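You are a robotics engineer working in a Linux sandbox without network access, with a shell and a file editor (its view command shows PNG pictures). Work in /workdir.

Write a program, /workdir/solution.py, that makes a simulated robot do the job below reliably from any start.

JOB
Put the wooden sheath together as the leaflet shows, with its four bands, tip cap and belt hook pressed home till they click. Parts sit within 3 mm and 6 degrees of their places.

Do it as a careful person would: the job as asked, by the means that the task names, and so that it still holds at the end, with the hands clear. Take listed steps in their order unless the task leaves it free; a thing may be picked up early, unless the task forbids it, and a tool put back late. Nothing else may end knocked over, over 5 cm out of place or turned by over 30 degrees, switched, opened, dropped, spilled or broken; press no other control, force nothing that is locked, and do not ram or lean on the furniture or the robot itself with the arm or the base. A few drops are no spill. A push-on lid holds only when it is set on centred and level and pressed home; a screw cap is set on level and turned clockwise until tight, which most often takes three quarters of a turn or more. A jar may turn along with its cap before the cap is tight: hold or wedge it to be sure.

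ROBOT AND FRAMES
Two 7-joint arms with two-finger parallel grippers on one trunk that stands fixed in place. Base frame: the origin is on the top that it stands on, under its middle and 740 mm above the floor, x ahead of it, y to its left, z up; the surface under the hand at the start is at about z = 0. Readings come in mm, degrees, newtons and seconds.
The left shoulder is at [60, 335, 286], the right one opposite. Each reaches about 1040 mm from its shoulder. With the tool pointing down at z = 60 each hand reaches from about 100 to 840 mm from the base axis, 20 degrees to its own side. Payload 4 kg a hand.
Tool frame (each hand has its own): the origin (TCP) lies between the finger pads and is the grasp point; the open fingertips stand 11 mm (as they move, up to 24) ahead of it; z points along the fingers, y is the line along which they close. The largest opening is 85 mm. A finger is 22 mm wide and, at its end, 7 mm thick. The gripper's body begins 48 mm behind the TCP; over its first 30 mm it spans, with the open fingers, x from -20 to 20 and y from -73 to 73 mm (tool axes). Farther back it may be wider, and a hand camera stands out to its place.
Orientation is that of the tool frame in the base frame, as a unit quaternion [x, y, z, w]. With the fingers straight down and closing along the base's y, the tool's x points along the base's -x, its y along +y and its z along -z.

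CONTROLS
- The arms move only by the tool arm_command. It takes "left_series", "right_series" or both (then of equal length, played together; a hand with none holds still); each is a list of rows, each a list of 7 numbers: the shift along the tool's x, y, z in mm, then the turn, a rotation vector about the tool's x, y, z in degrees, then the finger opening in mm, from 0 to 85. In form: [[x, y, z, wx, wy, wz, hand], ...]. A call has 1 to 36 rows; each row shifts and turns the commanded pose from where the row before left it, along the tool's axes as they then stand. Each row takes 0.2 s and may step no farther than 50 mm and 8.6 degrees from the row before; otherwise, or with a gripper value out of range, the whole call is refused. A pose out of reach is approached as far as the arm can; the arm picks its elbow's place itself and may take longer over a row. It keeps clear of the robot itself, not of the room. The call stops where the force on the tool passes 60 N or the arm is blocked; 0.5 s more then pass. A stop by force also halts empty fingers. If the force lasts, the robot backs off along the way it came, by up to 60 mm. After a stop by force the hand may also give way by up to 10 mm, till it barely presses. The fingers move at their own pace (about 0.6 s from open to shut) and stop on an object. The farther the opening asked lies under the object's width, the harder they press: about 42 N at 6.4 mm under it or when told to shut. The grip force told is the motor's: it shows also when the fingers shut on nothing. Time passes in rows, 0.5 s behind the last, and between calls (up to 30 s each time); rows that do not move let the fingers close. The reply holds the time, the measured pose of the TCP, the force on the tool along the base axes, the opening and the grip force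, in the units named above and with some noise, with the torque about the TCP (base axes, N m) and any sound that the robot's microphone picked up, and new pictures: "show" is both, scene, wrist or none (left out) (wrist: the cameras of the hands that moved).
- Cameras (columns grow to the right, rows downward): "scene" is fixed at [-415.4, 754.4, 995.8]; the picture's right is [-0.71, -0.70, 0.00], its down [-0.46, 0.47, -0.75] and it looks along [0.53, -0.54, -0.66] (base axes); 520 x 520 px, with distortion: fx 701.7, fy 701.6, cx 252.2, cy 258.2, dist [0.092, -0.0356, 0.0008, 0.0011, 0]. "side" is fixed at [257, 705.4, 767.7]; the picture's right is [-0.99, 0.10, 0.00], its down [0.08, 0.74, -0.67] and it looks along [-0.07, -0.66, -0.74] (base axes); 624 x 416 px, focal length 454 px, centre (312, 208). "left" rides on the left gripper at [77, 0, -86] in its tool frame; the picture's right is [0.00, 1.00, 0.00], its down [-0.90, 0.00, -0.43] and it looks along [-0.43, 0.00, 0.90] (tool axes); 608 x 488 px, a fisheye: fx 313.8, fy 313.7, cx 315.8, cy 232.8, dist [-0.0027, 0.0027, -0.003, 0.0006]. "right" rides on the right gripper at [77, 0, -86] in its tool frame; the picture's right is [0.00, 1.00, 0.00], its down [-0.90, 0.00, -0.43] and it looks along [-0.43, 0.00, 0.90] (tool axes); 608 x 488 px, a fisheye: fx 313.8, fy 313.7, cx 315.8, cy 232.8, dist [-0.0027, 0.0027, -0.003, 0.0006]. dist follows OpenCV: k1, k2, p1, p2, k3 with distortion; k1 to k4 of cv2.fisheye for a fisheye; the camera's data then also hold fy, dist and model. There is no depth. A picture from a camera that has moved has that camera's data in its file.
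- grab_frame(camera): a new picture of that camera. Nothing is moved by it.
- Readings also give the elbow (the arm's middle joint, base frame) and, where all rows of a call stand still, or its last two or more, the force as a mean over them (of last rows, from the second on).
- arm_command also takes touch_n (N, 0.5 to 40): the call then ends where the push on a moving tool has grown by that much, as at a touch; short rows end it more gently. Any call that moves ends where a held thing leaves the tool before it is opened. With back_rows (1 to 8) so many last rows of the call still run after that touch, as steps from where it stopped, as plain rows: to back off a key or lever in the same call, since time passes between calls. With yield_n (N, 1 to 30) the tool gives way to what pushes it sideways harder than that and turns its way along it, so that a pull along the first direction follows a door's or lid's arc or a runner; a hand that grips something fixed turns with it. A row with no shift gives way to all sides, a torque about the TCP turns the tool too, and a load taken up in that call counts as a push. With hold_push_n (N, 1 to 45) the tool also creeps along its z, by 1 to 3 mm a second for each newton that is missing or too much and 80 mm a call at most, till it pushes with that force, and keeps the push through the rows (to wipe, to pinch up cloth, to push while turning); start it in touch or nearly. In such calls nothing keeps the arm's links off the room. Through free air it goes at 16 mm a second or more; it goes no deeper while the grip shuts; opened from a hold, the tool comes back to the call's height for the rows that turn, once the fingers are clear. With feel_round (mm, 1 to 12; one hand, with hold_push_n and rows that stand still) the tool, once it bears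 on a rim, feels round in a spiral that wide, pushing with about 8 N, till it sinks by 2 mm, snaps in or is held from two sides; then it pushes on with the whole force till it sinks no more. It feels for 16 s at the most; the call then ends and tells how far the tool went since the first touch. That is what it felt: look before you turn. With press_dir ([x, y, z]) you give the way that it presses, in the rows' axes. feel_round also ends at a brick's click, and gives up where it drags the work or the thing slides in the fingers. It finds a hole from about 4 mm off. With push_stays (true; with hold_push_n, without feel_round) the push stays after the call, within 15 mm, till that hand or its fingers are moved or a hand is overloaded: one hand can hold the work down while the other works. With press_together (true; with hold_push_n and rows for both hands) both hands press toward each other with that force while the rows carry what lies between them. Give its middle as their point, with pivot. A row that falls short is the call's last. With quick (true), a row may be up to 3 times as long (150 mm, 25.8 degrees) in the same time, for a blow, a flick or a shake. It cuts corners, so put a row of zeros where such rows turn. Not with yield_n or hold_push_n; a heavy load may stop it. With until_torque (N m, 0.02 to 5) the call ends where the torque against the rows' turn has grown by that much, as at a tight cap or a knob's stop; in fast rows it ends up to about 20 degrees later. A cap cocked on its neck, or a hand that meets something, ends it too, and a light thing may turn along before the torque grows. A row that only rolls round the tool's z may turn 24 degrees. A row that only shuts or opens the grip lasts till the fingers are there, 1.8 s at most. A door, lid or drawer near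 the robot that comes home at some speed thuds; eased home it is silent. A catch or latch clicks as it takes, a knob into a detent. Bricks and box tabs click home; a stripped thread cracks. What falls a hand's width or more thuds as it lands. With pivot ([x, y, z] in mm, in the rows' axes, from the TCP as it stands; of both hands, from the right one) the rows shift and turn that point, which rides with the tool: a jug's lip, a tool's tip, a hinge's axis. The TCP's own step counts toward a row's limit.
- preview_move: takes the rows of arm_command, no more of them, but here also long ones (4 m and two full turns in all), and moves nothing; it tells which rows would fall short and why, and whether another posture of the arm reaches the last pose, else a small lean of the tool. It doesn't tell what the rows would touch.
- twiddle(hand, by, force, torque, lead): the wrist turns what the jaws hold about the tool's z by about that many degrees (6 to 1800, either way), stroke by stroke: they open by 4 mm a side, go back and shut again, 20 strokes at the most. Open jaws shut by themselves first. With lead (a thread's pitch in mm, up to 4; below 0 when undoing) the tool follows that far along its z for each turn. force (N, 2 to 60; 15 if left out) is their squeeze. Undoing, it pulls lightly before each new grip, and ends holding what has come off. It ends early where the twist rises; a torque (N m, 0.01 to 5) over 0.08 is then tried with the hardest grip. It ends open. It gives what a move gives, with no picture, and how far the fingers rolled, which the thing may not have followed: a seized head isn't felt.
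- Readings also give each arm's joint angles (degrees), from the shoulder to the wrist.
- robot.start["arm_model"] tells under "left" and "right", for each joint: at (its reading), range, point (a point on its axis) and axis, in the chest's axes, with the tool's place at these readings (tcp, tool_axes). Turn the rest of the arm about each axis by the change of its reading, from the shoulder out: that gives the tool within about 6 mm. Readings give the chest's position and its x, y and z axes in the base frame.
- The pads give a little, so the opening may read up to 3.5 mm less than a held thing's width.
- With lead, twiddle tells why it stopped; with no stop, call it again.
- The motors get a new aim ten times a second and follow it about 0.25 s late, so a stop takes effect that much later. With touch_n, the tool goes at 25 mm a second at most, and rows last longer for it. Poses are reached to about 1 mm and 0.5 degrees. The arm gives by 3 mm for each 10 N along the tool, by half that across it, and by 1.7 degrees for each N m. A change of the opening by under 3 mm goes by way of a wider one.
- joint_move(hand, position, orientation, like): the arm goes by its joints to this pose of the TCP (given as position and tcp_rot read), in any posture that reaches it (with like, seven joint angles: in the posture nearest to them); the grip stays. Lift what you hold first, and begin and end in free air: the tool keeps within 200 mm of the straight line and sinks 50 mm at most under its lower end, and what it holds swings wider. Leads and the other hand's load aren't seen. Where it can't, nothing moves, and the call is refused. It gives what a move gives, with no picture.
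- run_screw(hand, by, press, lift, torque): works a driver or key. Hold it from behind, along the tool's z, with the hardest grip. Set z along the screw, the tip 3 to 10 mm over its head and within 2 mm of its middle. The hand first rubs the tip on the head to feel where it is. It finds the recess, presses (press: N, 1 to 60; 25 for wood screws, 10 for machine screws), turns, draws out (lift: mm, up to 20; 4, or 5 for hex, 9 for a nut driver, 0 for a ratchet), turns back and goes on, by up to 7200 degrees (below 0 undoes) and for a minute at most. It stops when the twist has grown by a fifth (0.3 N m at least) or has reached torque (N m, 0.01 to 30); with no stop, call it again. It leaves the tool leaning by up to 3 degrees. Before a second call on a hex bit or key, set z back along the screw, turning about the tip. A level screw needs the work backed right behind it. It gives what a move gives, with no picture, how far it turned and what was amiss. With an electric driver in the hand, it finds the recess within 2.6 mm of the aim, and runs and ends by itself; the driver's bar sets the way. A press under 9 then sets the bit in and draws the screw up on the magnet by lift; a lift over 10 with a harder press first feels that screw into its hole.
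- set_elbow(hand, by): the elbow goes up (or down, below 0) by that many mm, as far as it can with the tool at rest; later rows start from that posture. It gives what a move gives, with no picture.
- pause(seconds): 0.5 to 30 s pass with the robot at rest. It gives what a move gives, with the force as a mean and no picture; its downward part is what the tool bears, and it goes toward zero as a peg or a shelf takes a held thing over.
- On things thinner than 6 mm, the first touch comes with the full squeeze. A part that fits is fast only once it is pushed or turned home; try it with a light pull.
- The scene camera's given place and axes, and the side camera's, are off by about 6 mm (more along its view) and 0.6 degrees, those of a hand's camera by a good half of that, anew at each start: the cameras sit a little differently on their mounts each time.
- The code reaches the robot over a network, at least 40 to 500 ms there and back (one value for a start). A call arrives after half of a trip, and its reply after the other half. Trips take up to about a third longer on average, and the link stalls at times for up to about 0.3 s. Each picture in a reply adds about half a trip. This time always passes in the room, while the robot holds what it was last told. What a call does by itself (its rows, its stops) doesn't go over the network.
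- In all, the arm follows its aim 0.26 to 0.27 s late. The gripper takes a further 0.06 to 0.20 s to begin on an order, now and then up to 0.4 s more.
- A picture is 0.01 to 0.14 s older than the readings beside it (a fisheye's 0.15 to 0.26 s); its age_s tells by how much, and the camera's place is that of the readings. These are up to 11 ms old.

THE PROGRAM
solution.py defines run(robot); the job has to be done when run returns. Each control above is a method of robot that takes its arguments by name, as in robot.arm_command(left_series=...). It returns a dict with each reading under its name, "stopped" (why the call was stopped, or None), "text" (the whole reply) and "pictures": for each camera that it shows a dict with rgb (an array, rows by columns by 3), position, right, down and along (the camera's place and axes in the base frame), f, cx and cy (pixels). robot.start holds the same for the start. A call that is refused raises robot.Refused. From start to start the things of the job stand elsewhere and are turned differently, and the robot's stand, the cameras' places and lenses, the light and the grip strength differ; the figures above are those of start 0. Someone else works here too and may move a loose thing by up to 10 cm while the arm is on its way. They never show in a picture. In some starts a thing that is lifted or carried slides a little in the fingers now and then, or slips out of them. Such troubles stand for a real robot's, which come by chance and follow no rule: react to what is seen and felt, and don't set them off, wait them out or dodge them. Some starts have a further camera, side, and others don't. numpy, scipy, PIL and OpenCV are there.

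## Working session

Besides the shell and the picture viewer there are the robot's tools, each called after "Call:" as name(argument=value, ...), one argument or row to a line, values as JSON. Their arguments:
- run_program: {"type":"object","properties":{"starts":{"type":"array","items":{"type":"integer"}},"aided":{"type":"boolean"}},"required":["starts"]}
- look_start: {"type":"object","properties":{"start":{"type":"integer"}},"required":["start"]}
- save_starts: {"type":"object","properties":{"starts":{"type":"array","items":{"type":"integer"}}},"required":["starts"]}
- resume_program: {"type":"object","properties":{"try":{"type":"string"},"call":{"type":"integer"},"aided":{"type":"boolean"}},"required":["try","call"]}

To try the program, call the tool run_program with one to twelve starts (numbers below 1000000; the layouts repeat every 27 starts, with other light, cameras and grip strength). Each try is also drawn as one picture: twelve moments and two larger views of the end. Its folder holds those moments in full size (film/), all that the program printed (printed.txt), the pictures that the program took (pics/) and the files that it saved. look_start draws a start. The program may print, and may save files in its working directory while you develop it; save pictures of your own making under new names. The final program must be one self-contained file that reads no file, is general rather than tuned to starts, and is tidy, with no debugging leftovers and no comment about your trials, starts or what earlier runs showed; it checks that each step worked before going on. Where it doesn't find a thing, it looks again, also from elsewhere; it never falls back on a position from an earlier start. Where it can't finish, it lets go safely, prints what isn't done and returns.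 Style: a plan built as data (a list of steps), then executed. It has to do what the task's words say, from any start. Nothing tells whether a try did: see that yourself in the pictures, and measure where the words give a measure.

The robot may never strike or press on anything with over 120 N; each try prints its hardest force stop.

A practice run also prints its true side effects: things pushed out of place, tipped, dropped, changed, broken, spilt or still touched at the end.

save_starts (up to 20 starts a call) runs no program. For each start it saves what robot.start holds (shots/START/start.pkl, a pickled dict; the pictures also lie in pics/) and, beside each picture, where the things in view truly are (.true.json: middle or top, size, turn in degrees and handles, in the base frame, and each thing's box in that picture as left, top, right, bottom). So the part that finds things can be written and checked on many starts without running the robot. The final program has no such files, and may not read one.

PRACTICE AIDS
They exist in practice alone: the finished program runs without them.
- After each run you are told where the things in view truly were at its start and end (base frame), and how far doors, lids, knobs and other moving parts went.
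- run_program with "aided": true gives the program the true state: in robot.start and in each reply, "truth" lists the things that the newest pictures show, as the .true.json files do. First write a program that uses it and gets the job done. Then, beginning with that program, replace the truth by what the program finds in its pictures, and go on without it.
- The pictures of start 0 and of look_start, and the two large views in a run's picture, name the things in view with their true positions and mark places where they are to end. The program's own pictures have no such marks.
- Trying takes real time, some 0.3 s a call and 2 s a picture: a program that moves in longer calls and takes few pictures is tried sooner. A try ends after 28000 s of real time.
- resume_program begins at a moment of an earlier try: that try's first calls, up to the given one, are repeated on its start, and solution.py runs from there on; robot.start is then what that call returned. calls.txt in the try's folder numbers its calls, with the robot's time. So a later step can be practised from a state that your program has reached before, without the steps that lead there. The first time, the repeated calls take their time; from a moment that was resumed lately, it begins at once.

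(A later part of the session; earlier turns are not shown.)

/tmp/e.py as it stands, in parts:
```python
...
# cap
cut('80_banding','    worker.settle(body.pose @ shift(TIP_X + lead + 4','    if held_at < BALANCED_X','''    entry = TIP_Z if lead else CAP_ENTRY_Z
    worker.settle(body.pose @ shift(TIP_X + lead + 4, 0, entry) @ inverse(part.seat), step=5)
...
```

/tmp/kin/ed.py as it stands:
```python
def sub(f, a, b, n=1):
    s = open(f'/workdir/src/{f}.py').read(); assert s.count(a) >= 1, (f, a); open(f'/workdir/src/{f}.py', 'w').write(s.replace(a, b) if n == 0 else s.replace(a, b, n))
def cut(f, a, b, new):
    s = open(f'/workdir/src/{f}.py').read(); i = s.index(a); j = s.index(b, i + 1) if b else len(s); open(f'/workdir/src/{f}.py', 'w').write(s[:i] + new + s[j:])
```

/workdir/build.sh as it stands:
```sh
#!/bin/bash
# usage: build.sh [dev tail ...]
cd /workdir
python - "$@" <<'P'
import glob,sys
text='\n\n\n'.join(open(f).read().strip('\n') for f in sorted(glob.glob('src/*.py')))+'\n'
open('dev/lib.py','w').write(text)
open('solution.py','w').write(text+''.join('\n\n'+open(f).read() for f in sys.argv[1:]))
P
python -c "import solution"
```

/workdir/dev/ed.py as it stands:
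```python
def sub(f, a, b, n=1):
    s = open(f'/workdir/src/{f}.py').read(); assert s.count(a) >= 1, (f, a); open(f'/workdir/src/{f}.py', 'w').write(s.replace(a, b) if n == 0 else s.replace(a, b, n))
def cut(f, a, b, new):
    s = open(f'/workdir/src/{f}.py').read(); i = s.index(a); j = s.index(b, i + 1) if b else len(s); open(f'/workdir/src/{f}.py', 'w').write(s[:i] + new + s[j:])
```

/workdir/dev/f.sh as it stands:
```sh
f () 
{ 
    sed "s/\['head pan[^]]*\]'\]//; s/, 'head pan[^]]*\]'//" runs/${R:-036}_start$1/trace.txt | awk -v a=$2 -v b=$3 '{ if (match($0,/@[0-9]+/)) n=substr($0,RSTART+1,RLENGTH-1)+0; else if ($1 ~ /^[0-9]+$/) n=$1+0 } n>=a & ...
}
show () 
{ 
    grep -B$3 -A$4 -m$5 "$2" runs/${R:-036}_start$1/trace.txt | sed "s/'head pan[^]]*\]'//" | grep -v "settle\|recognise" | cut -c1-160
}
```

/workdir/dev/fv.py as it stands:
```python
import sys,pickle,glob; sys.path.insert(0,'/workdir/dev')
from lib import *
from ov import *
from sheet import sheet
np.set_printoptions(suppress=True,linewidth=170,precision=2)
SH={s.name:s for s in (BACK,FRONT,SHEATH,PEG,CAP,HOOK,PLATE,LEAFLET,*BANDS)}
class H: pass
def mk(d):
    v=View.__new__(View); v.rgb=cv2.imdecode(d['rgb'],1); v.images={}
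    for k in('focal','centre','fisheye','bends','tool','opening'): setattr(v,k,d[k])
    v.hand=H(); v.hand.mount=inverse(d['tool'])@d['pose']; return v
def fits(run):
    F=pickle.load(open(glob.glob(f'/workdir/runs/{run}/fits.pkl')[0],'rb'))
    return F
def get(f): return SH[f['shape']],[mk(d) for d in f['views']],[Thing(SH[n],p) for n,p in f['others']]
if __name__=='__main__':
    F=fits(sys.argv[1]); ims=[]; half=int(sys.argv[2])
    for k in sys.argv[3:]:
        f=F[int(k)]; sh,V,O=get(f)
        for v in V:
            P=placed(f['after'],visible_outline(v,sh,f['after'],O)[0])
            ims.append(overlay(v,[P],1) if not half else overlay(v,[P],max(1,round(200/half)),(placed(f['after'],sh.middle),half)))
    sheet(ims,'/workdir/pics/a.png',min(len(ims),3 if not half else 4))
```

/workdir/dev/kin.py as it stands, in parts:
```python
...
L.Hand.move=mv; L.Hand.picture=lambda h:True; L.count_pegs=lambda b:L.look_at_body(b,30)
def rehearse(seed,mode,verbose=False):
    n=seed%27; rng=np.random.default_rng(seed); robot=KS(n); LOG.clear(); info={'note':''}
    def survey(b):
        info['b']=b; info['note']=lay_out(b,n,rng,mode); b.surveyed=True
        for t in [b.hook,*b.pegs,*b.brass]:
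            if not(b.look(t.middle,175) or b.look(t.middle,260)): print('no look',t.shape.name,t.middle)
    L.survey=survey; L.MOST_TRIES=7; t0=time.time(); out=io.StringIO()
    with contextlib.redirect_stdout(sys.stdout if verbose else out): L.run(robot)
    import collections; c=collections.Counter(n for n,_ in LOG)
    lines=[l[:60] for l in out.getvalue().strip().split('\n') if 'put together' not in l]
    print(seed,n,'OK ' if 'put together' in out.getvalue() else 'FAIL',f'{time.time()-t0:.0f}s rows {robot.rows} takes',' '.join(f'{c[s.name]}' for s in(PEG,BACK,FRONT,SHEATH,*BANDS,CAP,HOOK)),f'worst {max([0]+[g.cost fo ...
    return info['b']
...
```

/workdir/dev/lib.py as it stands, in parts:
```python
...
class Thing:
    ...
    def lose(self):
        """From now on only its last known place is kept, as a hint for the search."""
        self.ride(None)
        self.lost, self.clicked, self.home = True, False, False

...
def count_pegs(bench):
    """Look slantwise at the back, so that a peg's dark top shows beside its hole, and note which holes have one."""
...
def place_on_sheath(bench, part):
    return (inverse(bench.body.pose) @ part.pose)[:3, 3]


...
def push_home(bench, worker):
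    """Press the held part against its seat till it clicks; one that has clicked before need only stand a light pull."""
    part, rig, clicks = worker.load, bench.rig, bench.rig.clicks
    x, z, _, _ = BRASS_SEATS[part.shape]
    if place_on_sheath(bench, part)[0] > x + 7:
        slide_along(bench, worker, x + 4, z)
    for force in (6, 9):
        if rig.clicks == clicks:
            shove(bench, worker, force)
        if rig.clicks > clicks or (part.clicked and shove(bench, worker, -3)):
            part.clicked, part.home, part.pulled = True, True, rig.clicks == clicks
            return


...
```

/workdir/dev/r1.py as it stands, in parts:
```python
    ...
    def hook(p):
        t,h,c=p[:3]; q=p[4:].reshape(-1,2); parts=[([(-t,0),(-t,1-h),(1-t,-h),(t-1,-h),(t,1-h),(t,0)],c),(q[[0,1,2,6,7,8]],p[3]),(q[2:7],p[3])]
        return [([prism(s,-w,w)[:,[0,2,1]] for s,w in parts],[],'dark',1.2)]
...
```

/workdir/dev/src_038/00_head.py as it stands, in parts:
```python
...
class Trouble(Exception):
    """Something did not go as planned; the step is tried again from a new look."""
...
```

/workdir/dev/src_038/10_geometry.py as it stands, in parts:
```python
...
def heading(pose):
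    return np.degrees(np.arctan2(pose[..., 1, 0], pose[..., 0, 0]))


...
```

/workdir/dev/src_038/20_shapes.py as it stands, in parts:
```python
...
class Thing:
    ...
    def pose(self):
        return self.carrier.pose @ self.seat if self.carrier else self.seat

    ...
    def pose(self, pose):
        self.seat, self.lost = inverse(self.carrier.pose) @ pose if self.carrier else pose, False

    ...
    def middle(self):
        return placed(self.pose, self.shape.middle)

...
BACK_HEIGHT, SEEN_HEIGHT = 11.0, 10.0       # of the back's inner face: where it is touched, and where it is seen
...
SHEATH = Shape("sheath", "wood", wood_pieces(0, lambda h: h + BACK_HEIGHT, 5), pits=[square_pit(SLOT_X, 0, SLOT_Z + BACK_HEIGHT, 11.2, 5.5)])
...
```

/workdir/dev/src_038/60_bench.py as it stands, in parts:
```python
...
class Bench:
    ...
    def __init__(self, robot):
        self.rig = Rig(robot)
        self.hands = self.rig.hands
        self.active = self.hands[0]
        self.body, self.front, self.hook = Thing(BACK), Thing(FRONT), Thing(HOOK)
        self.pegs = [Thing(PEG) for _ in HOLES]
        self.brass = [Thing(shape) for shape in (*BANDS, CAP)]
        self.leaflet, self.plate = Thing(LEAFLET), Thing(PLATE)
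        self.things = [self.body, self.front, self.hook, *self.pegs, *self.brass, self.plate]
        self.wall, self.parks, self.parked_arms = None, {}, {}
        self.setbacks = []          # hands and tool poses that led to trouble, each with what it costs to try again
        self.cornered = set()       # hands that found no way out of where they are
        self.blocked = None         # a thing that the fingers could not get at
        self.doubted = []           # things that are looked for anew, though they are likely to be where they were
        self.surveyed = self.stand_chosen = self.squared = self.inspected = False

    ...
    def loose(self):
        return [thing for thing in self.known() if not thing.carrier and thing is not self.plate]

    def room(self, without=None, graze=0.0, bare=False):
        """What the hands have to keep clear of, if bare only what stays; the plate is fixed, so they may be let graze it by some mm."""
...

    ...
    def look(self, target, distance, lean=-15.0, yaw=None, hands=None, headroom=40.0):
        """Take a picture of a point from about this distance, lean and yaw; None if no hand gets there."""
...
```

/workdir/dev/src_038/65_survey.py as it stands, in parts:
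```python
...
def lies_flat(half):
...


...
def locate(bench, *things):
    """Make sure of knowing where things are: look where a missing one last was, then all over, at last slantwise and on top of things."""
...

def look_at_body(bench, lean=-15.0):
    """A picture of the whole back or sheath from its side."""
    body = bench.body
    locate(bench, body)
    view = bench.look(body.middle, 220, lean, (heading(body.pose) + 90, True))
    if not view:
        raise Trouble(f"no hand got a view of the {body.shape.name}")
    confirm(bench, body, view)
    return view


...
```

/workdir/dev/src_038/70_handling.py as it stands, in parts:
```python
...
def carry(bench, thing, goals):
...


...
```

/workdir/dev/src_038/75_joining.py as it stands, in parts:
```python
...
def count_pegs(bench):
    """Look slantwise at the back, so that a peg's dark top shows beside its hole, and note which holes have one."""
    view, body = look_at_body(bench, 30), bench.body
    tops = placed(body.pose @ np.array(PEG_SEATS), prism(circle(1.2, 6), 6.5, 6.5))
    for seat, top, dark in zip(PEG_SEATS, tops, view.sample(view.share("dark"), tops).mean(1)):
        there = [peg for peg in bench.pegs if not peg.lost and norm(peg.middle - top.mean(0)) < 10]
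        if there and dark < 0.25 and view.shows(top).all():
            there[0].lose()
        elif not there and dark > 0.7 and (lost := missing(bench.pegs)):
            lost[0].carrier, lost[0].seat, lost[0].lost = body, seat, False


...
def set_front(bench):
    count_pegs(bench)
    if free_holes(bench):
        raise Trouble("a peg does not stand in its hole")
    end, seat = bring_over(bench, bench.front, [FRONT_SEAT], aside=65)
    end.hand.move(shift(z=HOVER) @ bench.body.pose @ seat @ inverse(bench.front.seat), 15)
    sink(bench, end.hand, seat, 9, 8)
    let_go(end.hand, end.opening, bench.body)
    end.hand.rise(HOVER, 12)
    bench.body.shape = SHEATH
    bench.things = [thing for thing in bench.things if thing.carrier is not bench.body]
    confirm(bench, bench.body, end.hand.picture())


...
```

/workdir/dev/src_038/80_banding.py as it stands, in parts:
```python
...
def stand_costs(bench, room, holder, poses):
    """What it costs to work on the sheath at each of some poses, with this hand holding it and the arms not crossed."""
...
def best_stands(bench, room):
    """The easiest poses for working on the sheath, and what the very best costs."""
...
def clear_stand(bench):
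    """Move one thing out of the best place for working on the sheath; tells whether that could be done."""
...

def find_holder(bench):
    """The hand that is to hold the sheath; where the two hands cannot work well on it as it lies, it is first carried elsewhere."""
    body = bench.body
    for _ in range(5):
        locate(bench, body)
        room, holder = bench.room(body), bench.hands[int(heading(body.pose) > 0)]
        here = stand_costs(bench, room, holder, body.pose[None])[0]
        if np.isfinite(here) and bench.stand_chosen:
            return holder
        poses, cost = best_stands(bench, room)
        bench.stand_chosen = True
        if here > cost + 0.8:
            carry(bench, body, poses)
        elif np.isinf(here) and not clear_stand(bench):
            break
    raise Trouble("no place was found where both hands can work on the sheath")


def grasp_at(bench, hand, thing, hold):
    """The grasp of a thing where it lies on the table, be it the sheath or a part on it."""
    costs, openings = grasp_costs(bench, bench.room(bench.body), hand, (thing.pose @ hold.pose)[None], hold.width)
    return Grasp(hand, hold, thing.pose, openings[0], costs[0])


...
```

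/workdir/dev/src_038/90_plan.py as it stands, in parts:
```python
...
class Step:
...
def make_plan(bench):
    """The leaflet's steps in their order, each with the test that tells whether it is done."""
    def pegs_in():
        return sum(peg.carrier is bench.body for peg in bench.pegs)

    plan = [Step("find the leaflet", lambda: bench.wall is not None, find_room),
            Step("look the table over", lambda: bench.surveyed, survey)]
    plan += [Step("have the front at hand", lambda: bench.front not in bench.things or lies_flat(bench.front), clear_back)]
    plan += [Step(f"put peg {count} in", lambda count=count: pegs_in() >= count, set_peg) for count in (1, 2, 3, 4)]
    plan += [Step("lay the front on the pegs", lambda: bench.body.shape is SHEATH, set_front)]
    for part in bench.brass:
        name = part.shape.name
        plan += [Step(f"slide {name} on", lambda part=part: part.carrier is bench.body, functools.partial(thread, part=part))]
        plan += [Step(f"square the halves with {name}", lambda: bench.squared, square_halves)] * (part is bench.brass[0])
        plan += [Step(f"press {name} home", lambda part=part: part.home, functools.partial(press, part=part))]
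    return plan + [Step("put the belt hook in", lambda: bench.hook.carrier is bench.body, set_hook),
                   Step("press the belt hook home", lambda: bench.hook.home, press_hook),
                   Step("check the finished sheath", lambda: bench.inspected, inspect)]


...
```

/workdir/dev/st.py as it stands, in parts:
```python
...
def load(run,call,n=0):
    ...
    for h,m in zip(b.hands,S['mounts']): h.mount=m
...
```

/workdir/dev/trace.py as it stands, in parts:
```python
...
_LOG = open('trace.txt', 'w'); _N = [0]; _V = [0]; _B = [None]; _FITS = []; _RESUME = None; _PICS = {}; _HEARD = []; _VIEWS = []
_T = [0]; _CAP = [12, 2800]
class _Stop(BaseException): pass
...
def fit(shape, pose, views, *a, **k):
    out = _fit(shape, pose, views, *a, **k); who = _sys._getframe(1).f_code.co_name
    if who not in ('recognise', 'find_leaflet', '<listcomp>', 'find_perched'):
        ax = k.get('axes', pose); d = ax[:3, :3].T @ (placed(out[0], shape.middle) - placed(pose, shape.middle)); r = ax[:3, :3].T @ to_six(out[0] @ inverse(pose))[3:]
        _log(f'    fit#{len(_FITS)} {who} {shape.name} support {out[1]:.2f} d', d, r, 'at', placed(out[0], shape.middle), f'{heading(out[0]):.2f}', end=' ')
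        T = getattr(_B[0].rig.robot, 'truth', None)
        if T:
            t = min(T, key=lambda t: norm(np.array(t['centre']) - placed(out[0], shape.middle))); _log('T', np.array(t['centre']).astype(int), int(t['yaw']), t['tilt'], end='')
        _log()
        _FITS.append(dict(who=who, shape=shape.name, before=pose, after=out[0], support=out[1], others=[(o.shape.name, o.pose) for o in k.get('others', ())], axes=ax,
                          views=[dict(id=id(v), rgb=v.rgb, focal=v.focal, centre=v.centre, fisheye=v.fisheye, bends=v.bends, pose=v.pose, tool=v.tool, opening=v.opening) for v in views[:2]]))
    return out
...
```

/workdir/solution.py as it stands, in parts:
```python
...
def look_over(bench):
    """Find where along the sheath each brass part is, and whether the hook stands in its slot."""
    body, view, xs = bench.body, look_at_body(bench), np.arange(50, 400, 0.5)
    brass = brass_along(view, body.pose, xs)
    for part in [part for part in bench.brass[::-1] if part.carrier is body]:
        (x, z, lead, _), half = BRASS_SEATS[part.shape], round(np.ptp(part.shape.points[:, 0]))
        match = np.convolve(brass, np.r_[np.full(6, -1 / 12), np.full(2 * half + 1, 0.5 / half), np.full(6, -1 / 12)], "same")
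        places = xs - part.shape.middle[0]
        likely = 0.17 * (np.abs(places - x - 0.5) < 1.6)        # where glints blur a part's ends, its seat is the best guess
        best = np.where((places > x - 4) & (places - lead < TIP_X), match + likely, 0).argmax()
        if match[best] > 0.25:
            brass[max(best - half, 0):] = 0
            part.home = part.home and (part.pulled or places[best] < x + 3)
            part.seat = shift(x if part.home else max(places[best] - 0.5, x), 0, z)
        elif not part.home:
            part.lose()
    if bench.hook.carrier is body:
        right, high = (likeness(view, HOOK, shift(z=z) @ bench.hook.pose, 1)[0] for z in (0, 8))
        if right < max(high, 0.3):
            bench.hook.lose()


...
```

```bash
cd /workdir/dev; PYTHONPATH=. python /tmp/e.py; cat > /tmp/e2.py <<'E'
from ed import *
cut('80_banding','def find_holder','def grasp_at','''def holder_of(bench):
    """The hand on the side of the sheath's mouth."""
    return bench.hands[int(heading(bench.body.pose) > 0)]


def cost_here(bench):
    return stand_costs(bench, bench.room(bench.body), holder_of(bench), bench.body.pose[None])[0]


def choose_stand(bench):
    """Carry the back or sheath to where both hands can work on it, unless it lies about as well already."""
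    locate(bench, bench.body)
    poses, cost = best_stands(bench, bench.room(bench.body))
    if cost_here(bench) > cost + 0.8:
        carry(bench, bench.body, poses)
    bench.stand_chosen = True


def find_holder(bench):
    """The hand that is to hold the sheath, once that lies where both hands can work on it."""
    for _ in range(5):
        locate(bench, bench.body)
        if bench.stand_chosen and np.isfinite(cost_here(bench)):
            return holder_of(bench)
        choose_stand(bench)
        if np.isinf(cost_here(bench)) and not clear_stand(bench):
            break
    raise Trouble("no place was found where both hands can work on the sheath")


''')
sub('90_plan','''    plan += [Step("have the front at hand", lambda: bench.front not in bench.things or lies_flat(bench.front), clear_back)]
''','''    plan += [Step("have the front at hand", lambda: bench.front not in bench.things or lies_flat(bench.front), clear_back),
             Step("lay the back ready", lambda: bench.stand_chosen or back_is_laden(), choose_stand)]
''')
sub('90_plan','''    plan = [Step("find the leaflet"''','''    def back_is_laden():
        return any(peg.middle[2] > BACK_HEIGHT for peg in bench.pegs if peg in bench.loose())

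    plan = [Step("find the leaflet"''')
E
PYTHONPATH=. python /tmp/e2.py; cd ..; ./build.sh dev/trace.py; cd dev; cat >> kin.py <<'E'
E
python - <<'E'
s=open('kin.py').read()
s=s.replace("def rehearse(","""_cs=L.choose_stand
def cs(b):
    c0=L.cost_here(b); _cs(b); print(f'stand {b.body.shape.name} {c0:.1f}->{L.cost_here(b):.1f} {b.body.middle[:2].round()} {heading(b.body.pose):.0f}')
L.choose_stand=cs; _th=L.thread
def th(b,part):
    if part is b.brass[0]: print(f'then {L.cost_here(b):.1f} best {L.best_stands(b,b.room(b.body))[1]:.1f}')
    _th(b,part)
L.thread=th
def rehearse(""")
open('kin.py','w').write(s)
E
export OMP_NUM_THREADS=1; (python kin.py 0 $(seq 0 2 26) > /tmp/a.txt 2>&1 & python kin.py 0 $(seq 1 2 26) > /tmp/b.txt 2>&1; wait); cat /tmp/a.txt /tmp/b.txt | sort -n | cut -c1-200
```

```text
0 0 OK  19s rows 2617 takes 6 1 1 7 1 2 2 2 2 1 worst 1.2 ['stand back inf->inf [226. 129.] -89', 'put peg 4 in: no way was found to move the peg', 'then inf best 2.1', 'stand sheath inf->1.8 [380. 10
1 1 OK  6s rows 2341 takes 4 1 1 6 1 1 1 1 2 1 worst 2.2 ['stand back inf->1.5 [500. 200.] 110', 'then 1.5 best 1.5'] 
2 2 OK  6s rows 2271 takes 4 0 1 7 1 2 2 1 1 1 worst 3.5 ['stand back inf->inf [229. 141.] -88', 'then inf best 2.3', 'stand sheath inf->1.8 [360.  60.] -90'] 
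3 3 OK  8s rows 2313 takes 4 0 1 7 1 2 2 1 2 1 worst 1.6 ['stand back inf->inf [230.  85.] -91', 'then inf best 2.1', 'stand sheath inf->2.1 [360. 140.] -90'] 
4 4 OK  10s rows 2688 takes 4 1 1 6 2 2 2 2 2 1 worst 1.2 ['stand back inf->5.0 [ 380. -200.] 90', 'then 4.0 best 2.2'] 
5 5 OK  6s rows 2246 takes 4 0 1 7 1 2 1 2 1 1 worst 1.0 ['stand back inf->inf [227.  26.] -90', 'then inf best 1.9', 'stand sheath inf->1.6 [380.  20.] -90'] 
6 6 OK  14s rows 2582 takes 5 1 1 6 1 2 2 2 2 1 worst 1.2 ['stand back inf->1.6 [480. 180.] 110', 'then 1.5 best 1.5'] 
7 7 OK  10s rows 2799 takes 4 0 1 8 2 2 2 2 2 1 worst 3.3 ['stand back inf->inf [174. -82.] -91', 'then inf best 3.9', 'stand sheath inf->2.4 [320.  60.] 80', 'stand sheath inf->1.9 [320.  60.] 80'] 
8 8 OK  21s rows 2578 takes 4 1 1 6 2 2 2 2 2 1 worst 3.4 ['stand back inf->1.8 [ 480. -180.] 60', 'then 1.9 best 1.9', 'put the belt hook in: no way was found to move the belt hook', 'snatched True b
9 9 OK  15s rows 2473 takes 6 1 1 6 1 1 1 1 2 1 worst 1.9 ['stand back inf->1.6 [540. 200.] 110', 'then 1.5 best 1.5'] 
10 10 OK  10s rows 2470 takes 4 0 1 7 1 2 2 2 2 2 worst 1.5 ['stand back inf->inf [220. 113.] -90', 'then inf best 2.1', 'stand sheath inf->1.6 [360. -80.] -90'] 
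11 11 OK  10s rows 2401 takes 4 1 1 6 2 2 2 2 2 1 worst 2.1 ['stand back inf->1.9 [ 460. -240.] 60', 'then 1.9 best 1.9'] 
12 12 OK  7s rows 2454 takes 4 1 1 6 2 2 2 1 1 1 worst 1.8 ['stand back inf->1.6 [540. 200.] 110', 'then 1.5 best 1.5'] 
13 13 OK  7s rows 2226 takes 4 0 1 7 1 2 2 2 1 1 worst 0.8 ['stand back inf->inf [243.  68.] -88', 'then inf best 2.0', 'stand sheath inf->1.9 [360.  80.] -90'] 
14 14 OK  13s rows 2743 takes 5 2 1 7 1 2 2 1 2 2 worst 5.9 ['stand back inf->1.6 [540. 160.] 110', 'put peg 4 in: no way was found to move the peg', 'then inf best 1.6', 'stand sheath inf->1.6 [440. 
15 15 OK  8s rows 2363 takes 4 0 1 7 1 2 2 2 1 1 worst 3.1 ['stand back inf->inf [244.  -7.] -87', 'then inf best 1.8', 'stand sheath inf->1.6 [380.   0.] -90'] 
16 16 OK  10s rows 2363 takes 4 1 1 6 1 1 2 1 2 1 worst 6.2 ['stand back inf->1.6 [480. 180.] 110', 'then 1.5 best 1.5'] 
17 17 OK  10s rows 2392 takes 5 1 1 6 2 2 1 1 1 1 worst 1.1 ['stand back inf->3.8 [420. 200.] -90', 'then 2.1 best 2.0'] 
18 18 OK  10s rows 2294 takes 5 1 1 7 1 2 2 1 1 1 worst 2.1 ['stand back inf->inf [223. -23.] -89', 'put peg 4 in: no way was found to move the peg', 'then inf best 1.9', 'stand sheath inf->1.6 [380. 
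19 19 OK  10s rows 2722 takes 4 2 1 7 2 2 2 2 2 1 worst 1.1 ['stand back inf->8.5 [380. -60.] 90', 'put peg 4 in: no way was found to move the peg', 'then inf best 2.0', 'stand sheath inf->1.9 [340.  
20 20 OK  9s rows 2438 takes 4 1 1 6 2 2 2 2 2 1 worst 3.2 ['stand back inf->1.8 [ 460. -200.] 60', 'then 2.0 best 1.9'] 
21 21 OK  8s rows 2425 takes 4 1 1 6 1 2 2 2 2 1 worst 2.8 ['stand back inf->4.5 [ 420. -260.] -90', 'then 1.6 best 1.6'] 
22 22 OK  6s rows 2208 takes 4 0 1 7 1 2 2 2 1 1 worst 0.9 ['stand back inf->inf [227.  76.] -88', 'then inf best 2.0', 'stand sheath inf->2.0 [360.  40.] -90'] 
23 23 OK  7s rows 2284 takes 4 0 1 7 1 2 2 1 2 1 worst 0.9 ['stand back inf->inf [245. 113.] -85', 'then inf best 2.1', 'stand sheath inf->1.9 [380. 140.] -90'] 
24 24 OK  9s rows 2655 takes 4 1 1 6 2 2 2 2 2 1 worst 3.5 ['stand back inf->3.3 [400. 260.] 90', 'then 2.9 best 2.6'] 
25 25 OK  6s rows 2247 takes 4 0 1 7 1 2 2 1 1 1 worst 2.0 ['stand back inf->inf [237.  -2.] -87', 'then inf best 2.4', 'stand sheath inf->2.2 [340. -20.] -90'] 
26 26 OK  6s rows 2333 takes 4 1 1 6 1 2 2 1 1 1 worst 2.5 ['stand back inf->1.6 [560. 180.] 110', 'then 1.6 best 1.5'] 
```

```bash
cd /workdir/dev; cat > /tmp/e2.py <<'E'
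from ed import *
cut('80_banding','def choose_stand','def find_holder','''def choose_stand(bench):
    """Carry the sheath to where both hands can work on it, unless it lies about as well already.

    Till a band is on, it would come apart in a fall; so if a good place is free from the start, the bare back goes there.
    """
    body = bench.body
    locate(bench, body)
    poses, cost = best_stands(bench, bench.room(body))
    if cost_here(bench) > cost + 0.8 and (body.shape is SHEATH or cost < 2.5):
        carry(bench, body, poses)
    bench.stand_chosen = True


''')
sub('75_joining','    bench.body.shape = SHEATH\n','    bench.body.shape, bench.stand_chosen = SHEATH, False\n')
sub('90_plan','Step("lay the back ready"','Step("lay the work where both hands get at it"')
# vary a repeated look
sub('65_survey','''    view = bench.look(body.middle, 220, lean, (heading(body.pose) + 90, True))''','''    view = bench.look(body.middle, 220, lean, (heading(body.pose) + 90 + askew, True))''')
sub('65_survey','def look_at_body(bench, lean=-15.0):','def look_at_body(bench, lean=-15.0, askew=0.0):')
sub('75_joining','look_at_body(bench, 30), bench.body','look_at_body(bench, 30, next(bench.glances)), bench.body')
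sub('60_bench','''        self.surveyed =''','''        self.glances = itertools.cycle((0, 20, -20))        # so that a second look at the pegs is not the same as the first
        self.surveyed =''')
E
PYTHONPATH=. python /tmp/e2.py; cd ..; ./build.sh dev/trace.py; source dev/f.sh; R=038; f 161 490 520 | grep -v "settle\|touch $" | cut -c1-150; f 158 335 352 | grep -v "settle\|touch $" | cut -c1-150;  f 150 596 612 | grep -v "settle\|touch $" | cut -c1-150
```

```text
  TROUBLE the left hand found no free way @497
  free_hands @497 
  put_down @500 right lean 25 w58 open 74 cost 0.6 at [642.7 -45.9  25.3] yaw 98
  let_go @508 right F [-0.2  1.6  0.5]
== press band 1 home @510 t=743 cpu=21
    fit#37 confirm sheath support 0.88 d [-0.1 -0.4  0.0] [-0.0  0.0 -0.3] at [618.9  72.0  16.5] 97.86 
    home [0, 0, 0, 0, 0]    seats [0.0]
  take @516 sheath right lean 25 w58 open 74 cost 0.3 at [642.5 -46.1  25.3] yaw 98
    fit#38 confirm sheath support 0.54 d [ 0.0 -0.1  0.0] [-0.0  0.0 -0.2] at [619.1  72.0  16.5] 97.63 
    fit#31 look_in_hand sheath support 0.54 d [-1.0  0.0 -0.1] [-0.0  0.4 -0.1] at [378.5 137.1  59.0] -90.00 
    fit#32 look_in_hand band 1 support 0.08 d [ 0.5 -0.0 -0.0] [0.0 0.3 0.0] at [371.3 -55.5  53.3] -90.02 
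  TROUBLE the band 1 does not sit in the fingers as it should @349
  free_hands @349 
  put_down @352 left lean 25 w53 open 69 cost 0.4 at [372.0 196.6  24.3] yaw -90
    fit#48 look_in_hand sheath support 0.59 d [-0.4  0.0 -0.1] [ 0.0 -0.2  0.0] at [358.2 -42.6  60.8] -89.91 
    fit#49 look_in_hand band 4 support 0.03 d [-0.3 -0.0 -0.0] [ 0.0  0.3 -0.0] at [ 351.2 -232.7   56.0] -89.90 
  TROUBLE the band 4 does not sit in the fingers as it should @610
  free_hands @610 
      611 l [351.0 -44.9  71.8] F [ 0.1 -0.1 -2.9] T [-9  3  0] w 48.4  ['row 1 (right hand): the held thing left the tool']
```

```bash
cd /workdir; source dev/f.sh; R=038; f 161 425 497 | grep -v "settle\|touch $" | cut -c1-150 | tail -32;  f 161 516 700 | grep  "==\|take\|shove\|heard" | cut -c1-130
```

```text
  take @427 sheath right lean 25 w58 open 74 cost 0.3 at [648.3 -36.1  25.3] yaw 100
    fit#34 confirm sheath support 0.55 d [ 0.0 -0.2  0.0] [-0.0 -0.0  0.0] at [621.5  81.2  16.5] 99.55 
  slide_along @449 [177.8   1.1  14.4] -> 81.5 14.2
      450 l [638.3  29.6  26.7] F [ 0.3 -2.4 -4.1] T [ 3  3 -1] w 57.6 touch ['row 18 (left hand): force']
  let_go @452 right F [-0.3 -3.9  4.9]
  push_home @456 
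  slide_along @456 [90.5  0.5 14.2] -> 81.5 14.2
  shove @457 6 from [90.5  0.5 14.2]
      458 l [642.8   5.6  29.8] F [ 0.1  0.7 -2.2] T [3 1 2] w 57.6  
      459 l [642.8   5.5  29.0] F [ 0.0 -0.0 -1.9] T [ 1 -2 -1] w 57.6  
      460 l [643.5   6.1  26.8] F [-0.1 -0.1 -2.1] T [ 1  5 -1] w 57.6  
      461 l [643.3   6.9  26.5] F [-0.2 -0.1 -2.4] T [ 2  1 -2] w 57.6  
      462 l [642.4   6.0  24.5] F [-0.0  0.1 -2.3] T [-1 -2 -4] w 57.6  
      463 l [645.4  -6.9  26.0] F [-0.6  1.2 -2.2] T [1 0 3] w 57.6 touch ['row 23 (left hand): force']
  shove @463 9 from [90.5  0.5 14.2]
      464 l [645.4  -6.7  25.0] F [ 0.1  0.1 -1.7] T [-2  1 -1] w 57.6  
      465 l [644.4  -6.8  23.8] F [ 0.0 -0.0 -2.1] T [-1  0  1] w 57.6  
      466 l [644.5  -6.0  23.8] F [-0.8 -1.2  0.6] T [-5 -4 -2] w 57.6  
      467 l [646.6 -10.3  23.9] F [-0.3  1.2  0.0] T [1 1 1] w 57.6 touch ['row 13 (left hand): force']
  lay_down @467 
  let_go @469 left F [-0.4 -0.5  0.8]
== press band 1 home @471 t=682 cpu=20
    fit#35 confirm sheath support 0.92 d [ 0.8 -0.2 -0.0] [ 0.0  0.0 -0.4] at [618.5  72.0  16.5] 98.15 
    home [0, 0, 0, 0, 0]    seats [0.5]
  take @480 sheath right lean 25 w58 open 74 cost 0.6 at [642.7 -45.9  25.3] yaw 98
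    fit#36 confirm sheath support 0.54 d [ 0.0 -0.1  0.0] [-0.0  0.0 -0.3] at [618.6  72.0  16.5] 97.90 
  TROUBLE the left hand found no free way @497
  free_hands @497 
  take @516 sheath right lean 25 w58 open 74 cost 0.3 at [642.5 -46.1  25.3] yaw 98
  shove @541 6 from [78.4 -0.4 14.3]
  shove @545 9 from [77.4  0.3 14.0]
  take_off @557 
  take @566 sheath right lean 25 w53 open 69 cost 0.6 at [634.5  16.7  26.1] yaw 98
== slide band 1 on @612 t=920 cpu=21
  take @616 band 1 left lean 25 w58 open 74 cost 0.0 at [246.5 -11.3  23.7] yaw 120
  take @636 band 1 left lean 25 w58 open 74 cost 0.1 at [383.5 198.7  23.7] yaw 60
  take @651 sheath right lean 25 w53 open 69 cost 0.6 at [634.9  16.4  24.3] yaw 98
== square the halves with band 1 @679 t=1037 cpu=23
  take @688 sheath right lean 25 w58 open 74 cost 0.3 at [643.2 -48.5  25.3] yaw 98
```

```bash
cd /workdir/dev; PYTHONPATH=. python - <<'E'
from ed import *
sub('80_banding','if place_on_sheath(bench, part)[0] > x + 7:','if place_on_sheath(bench, part)[0] > x + 9:')
E
cd ..; ./build.sh dev/trace.py; cd dev; cat st.py | head -20; cat > t4.py <<'E'
from fv import *
import lib as L
from st import load
for call,k in ((362,29),(432,35),(515,39)):
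    b=load('038_start151',call,16); f=fits('038_start151')[k]; v=get(f)[1][0]; b.body.pose=f['after']
    L.look_at_body=lambda *a:v
    print([p.carrier is b.body for p in b.pegs],end=' '); L.count_pegs(b); print([p.carrier is b.body for p in b.pegs])
    for p in b.pegs: p.lose()
    L.count_pegs(b); print([p.carrier is b.body for p in b.pegs])
E
export OMP_NUM_THREADS=1; python t4.py; (python kin.py 0 $(seq 0 2 26) > /tmp/a.txt 2>&1 & python kin.py 0 $(seq 1 2 26) > /tmp/b.txt 2>&1; wait); cat /tmp/a.txt /tmp/b.txt | sort -n | sed "s/'stand back inf->inf[^']*', //; s/'then[^']*'//" | cut -c1-150
```

```text
import sys,pickle; sys.path.insert(0,'/workdir/dev')
from stub import *
SH={s.name:s for s in (BACK,FRONT,SHEATH,PEG,CAP,HOOK,PLATE,LEAFLET,*BANDS)}
def load(run,call,n=0):
    b=Bench(Stub(n)); S=pickle.load(open(f'/workdir/runs/{run}/state_{call}.pkl','rb'))
    A=[b.body,b.front,b.hook,*b.pegs,*b.brass,b.plate,b.leaflet]
    for t,(nm,seat,lost,home,c,_) in zip(A,S['things']): t.shape,t.seat,t.lost,t.home,t.clicked,t.carrier=SH[nm],seat,lost,home,home,None if c is None else A[c]
    b.things=[t for t,s in zip(A,S['things']) if s[-1]]; b.note_leaflet(b.leaflet.pose); b.surveyed=True; b.active=b.hands[S['active']]
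    for h,m in zip(b.hands,S['mounts']): h.mount=m
    return b
[True, True, True, True] [True, True, False, False]
[True, True, False, False]
[True, True, True, True] [True, True, False, True]
[True, True, True, False]
[True, True, True, True] [True, True, False, True]
[True, True, True, False]
0 0 OK  17s rows 2617 takes 6 1 1 7 1 2 2 2 2 1 worst 1.2 ['put peg 4 in: no way was found to move the peg', 'stand sheath inf->1.8 [380. 100.] -90', 
1 1 OK  6s rows 2341 takes 4 1 1 6 1 1 1 1 2 1 worst 2.2 ['stand back inf->1.5 [500. 200.] 110', 'stand sheath 1.5->1.5 [500. 200.] 110', ] 
2 2 OK  6s rows 2271 takes 4 0 1 7 1 2 2 1 1 1 worst 3.5 ['stand sheath inf->1.8 [360.  60.] -90', ] 
3 3 OK  7s rows 2313 takes 4 0 1 7 1 2 2 1 2 1 worst 1.6 ['stand sheath inf->2.1 [360. 140.] -90', ] 
4 4 OK  8s rows 2422 takes 4 0 1 7 2 2 2 2 1 1 worst 1.6 ['stand sheath inf->1.7 [360.  20.] -90', ] 
5 5 OK  6s rows 2246 takes 4 0 1 7 1 2 1 2 1 1 worst 1.0 ['stand sheath inf->1.6 [380.  20.] -90', ] 
6 6 OK  13s rows 2582 takes 5 1 1 6 1 2 2 2 2 1 worst 1.2 ['stand back inf->1.6 [480. 180.] 110', 'stand sheath 1.5->1.5 [480. 180.] 110', ] 
7 7 OK  9s rows 2799 takes 4 0 1 8 2 2 2 2 2 1 worst 3.3 ['stand sheath inf->2.4 [320.  60.] 80', , 'stand sheath inf->1.9 [320.  60.] 80'] 
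8 8 OK  20s rows 2578 takes 4 1 1 6 2 2 2 2 2 1 worst 3.4 ['stand back inf->1.8 [ 480. -180.] 60', 'stand sheath 1.9->1.9 [ 480. -180.] 60', , 'put th
9 9 OK  15s rows 2473 takes 6 1 1 6 1 1 1 1 2 1 worst 1.9 ['stand back inf->1.6 [540. 200.] 110', 'stand sheath 1.5->1.5 [540. 200.] 110', ] 
10 10 OK  10s rows 2470 takes 4 0 1 7 1 2 2 2 2 2 worst 1.5 ['stand sheath inf->1.6 [360. -80.] -90', ] 
11 11 OK  10s rows 2401 takes 4 1 1 6 2 2 2 2 2 1 worst 2.1 ['stand back inf->1.9 [ 460. -240.] 60', 'stand sheath 1.9->1.9 [ 460. -240.] 60', ] 
12 12 OK  8s rows 2454 takes 4 1 1 6 2 2 2 1 1 1 worst 1.8 ['stand back inf->1.6 [540. 200.] 110', 'stand sheath 1.5->1.5 [540. 200.] 110', ] 
13 13 OK  6s rows 2226 takes 4 0 1 7 1 2 2 2 1 1 worst 0.8 ['stand sheath inf->1.9 [360.  80.] -90', ] 
14 14 OK  14s rows 2743 takes 5 2 1 7 1 2 2 1 2 2 worst 5.9 ['stand back inf->1.6 [540. 160.] 110', 'put peg 4 in: no way was found to move the peg', 
15 15 OK  7s rows 2363 takes 4 0 1 7 1 2 2 2 1 1 worst 3.1 ['stand sheath inf->1.6 [380.   0.] -90', ] 
16 16 OK  11s rows 2363 takes 4 1 1 6 1 1 2 1 2 1 worst 6.2 ['stand back inf->1.6 [480. 180.] 110', 'stand sheath 1.5->1.5 [480. 180.] 110', ] 
17 17 OK  6s rows 2261 takes 4 0 1 7 2 2 1 1 1 1 worst 1.2 ['stand sheath inf->1.5 [380. -60.] -90', ] 
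18 18 OK  11s rows 2294 takes 5 1 1 7 1 2 2 1 1 1 worst 2.1 ['put peg 4 in: no way was found to move the peg', 'stand sheath inf->1.6 [380.   0.] -90'
19 19 OK  5s rows 2055 takes 4 0 1 7 1 2 1 1 1 1 worst 1.3 ['stand sheath inf->1.6 [380.  20.] -90', ] 
20 20 OK  11s rows 2438 takes 4 1 1 6 2 2 2 2 2 1 worst 3.2 ['stand back inf->1.8 [ 460. -200.] 60', 'stand sheath 2.0->2.0 [ 460. -200.] 60', ] 
21 21 OK  8s rows 2355 takes 4 0 1 7 1 2 2 2 2 1 worst 2.8 ['stand sheath inf->1.7 [360. -20.] -90', ] 
22 22 OK  7s rows 2208 takes 4 0 1 7 1 2 2 2 1 1 worst 0.9 ['stand sheath inf->2.0 [360.  40.] -90', ] 
23 23 OK  7s rows 2284 takes 4 0 1 7 1 2 2 1 2 1 worst 0.9 ['stand sheath inf->1.9 [380. 140.] -90', ] 
24 24 OK  8s rows 2386 takes 4 0 1 7 2 2 2 2 1 1 worst 3.5 ['stand sheath inf->2.3 [340.  40.] -90', ] 
25 25 OK  6s rows 2247 takes 4 0 1 7 1 2 2 1 1 1 worst 2.0 ['stand sheath inf->2.2 [340. -20.] -90', ] 
26 26 OK  8s rows 2333 takes 4 1 1 6 1 2 2 1 1 1 worst 2.5 ['stand back inf->1.6 [560. 180.] 110', 'stand sheath 1.6->1.6 [560. 180.] 110', ] 
```

```bash
cd /workdir/dev; PYTHONPATH=. python - <<'E'
from ed import *
sub('80_banding','if right < max(high, 0.3):','if right < (0.2 if bench.hook.home else max(high, 0.3)):')
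E
python - <<'E'
s=open('trace.py').read()
s=s.replace("'<listcomp>', 'find_perched')","'<listcomp>', '<genexpr>', 'find_perched')").replace("_CAP = [12, 2800]","_CAP = [16, 3400]")
open('trace.py','w').write(s)
E
cd ..; ./build.sh dev/trace.py; python -m pyflakes solution.py 2>/dev/null | head
```

```text
(no output)
```

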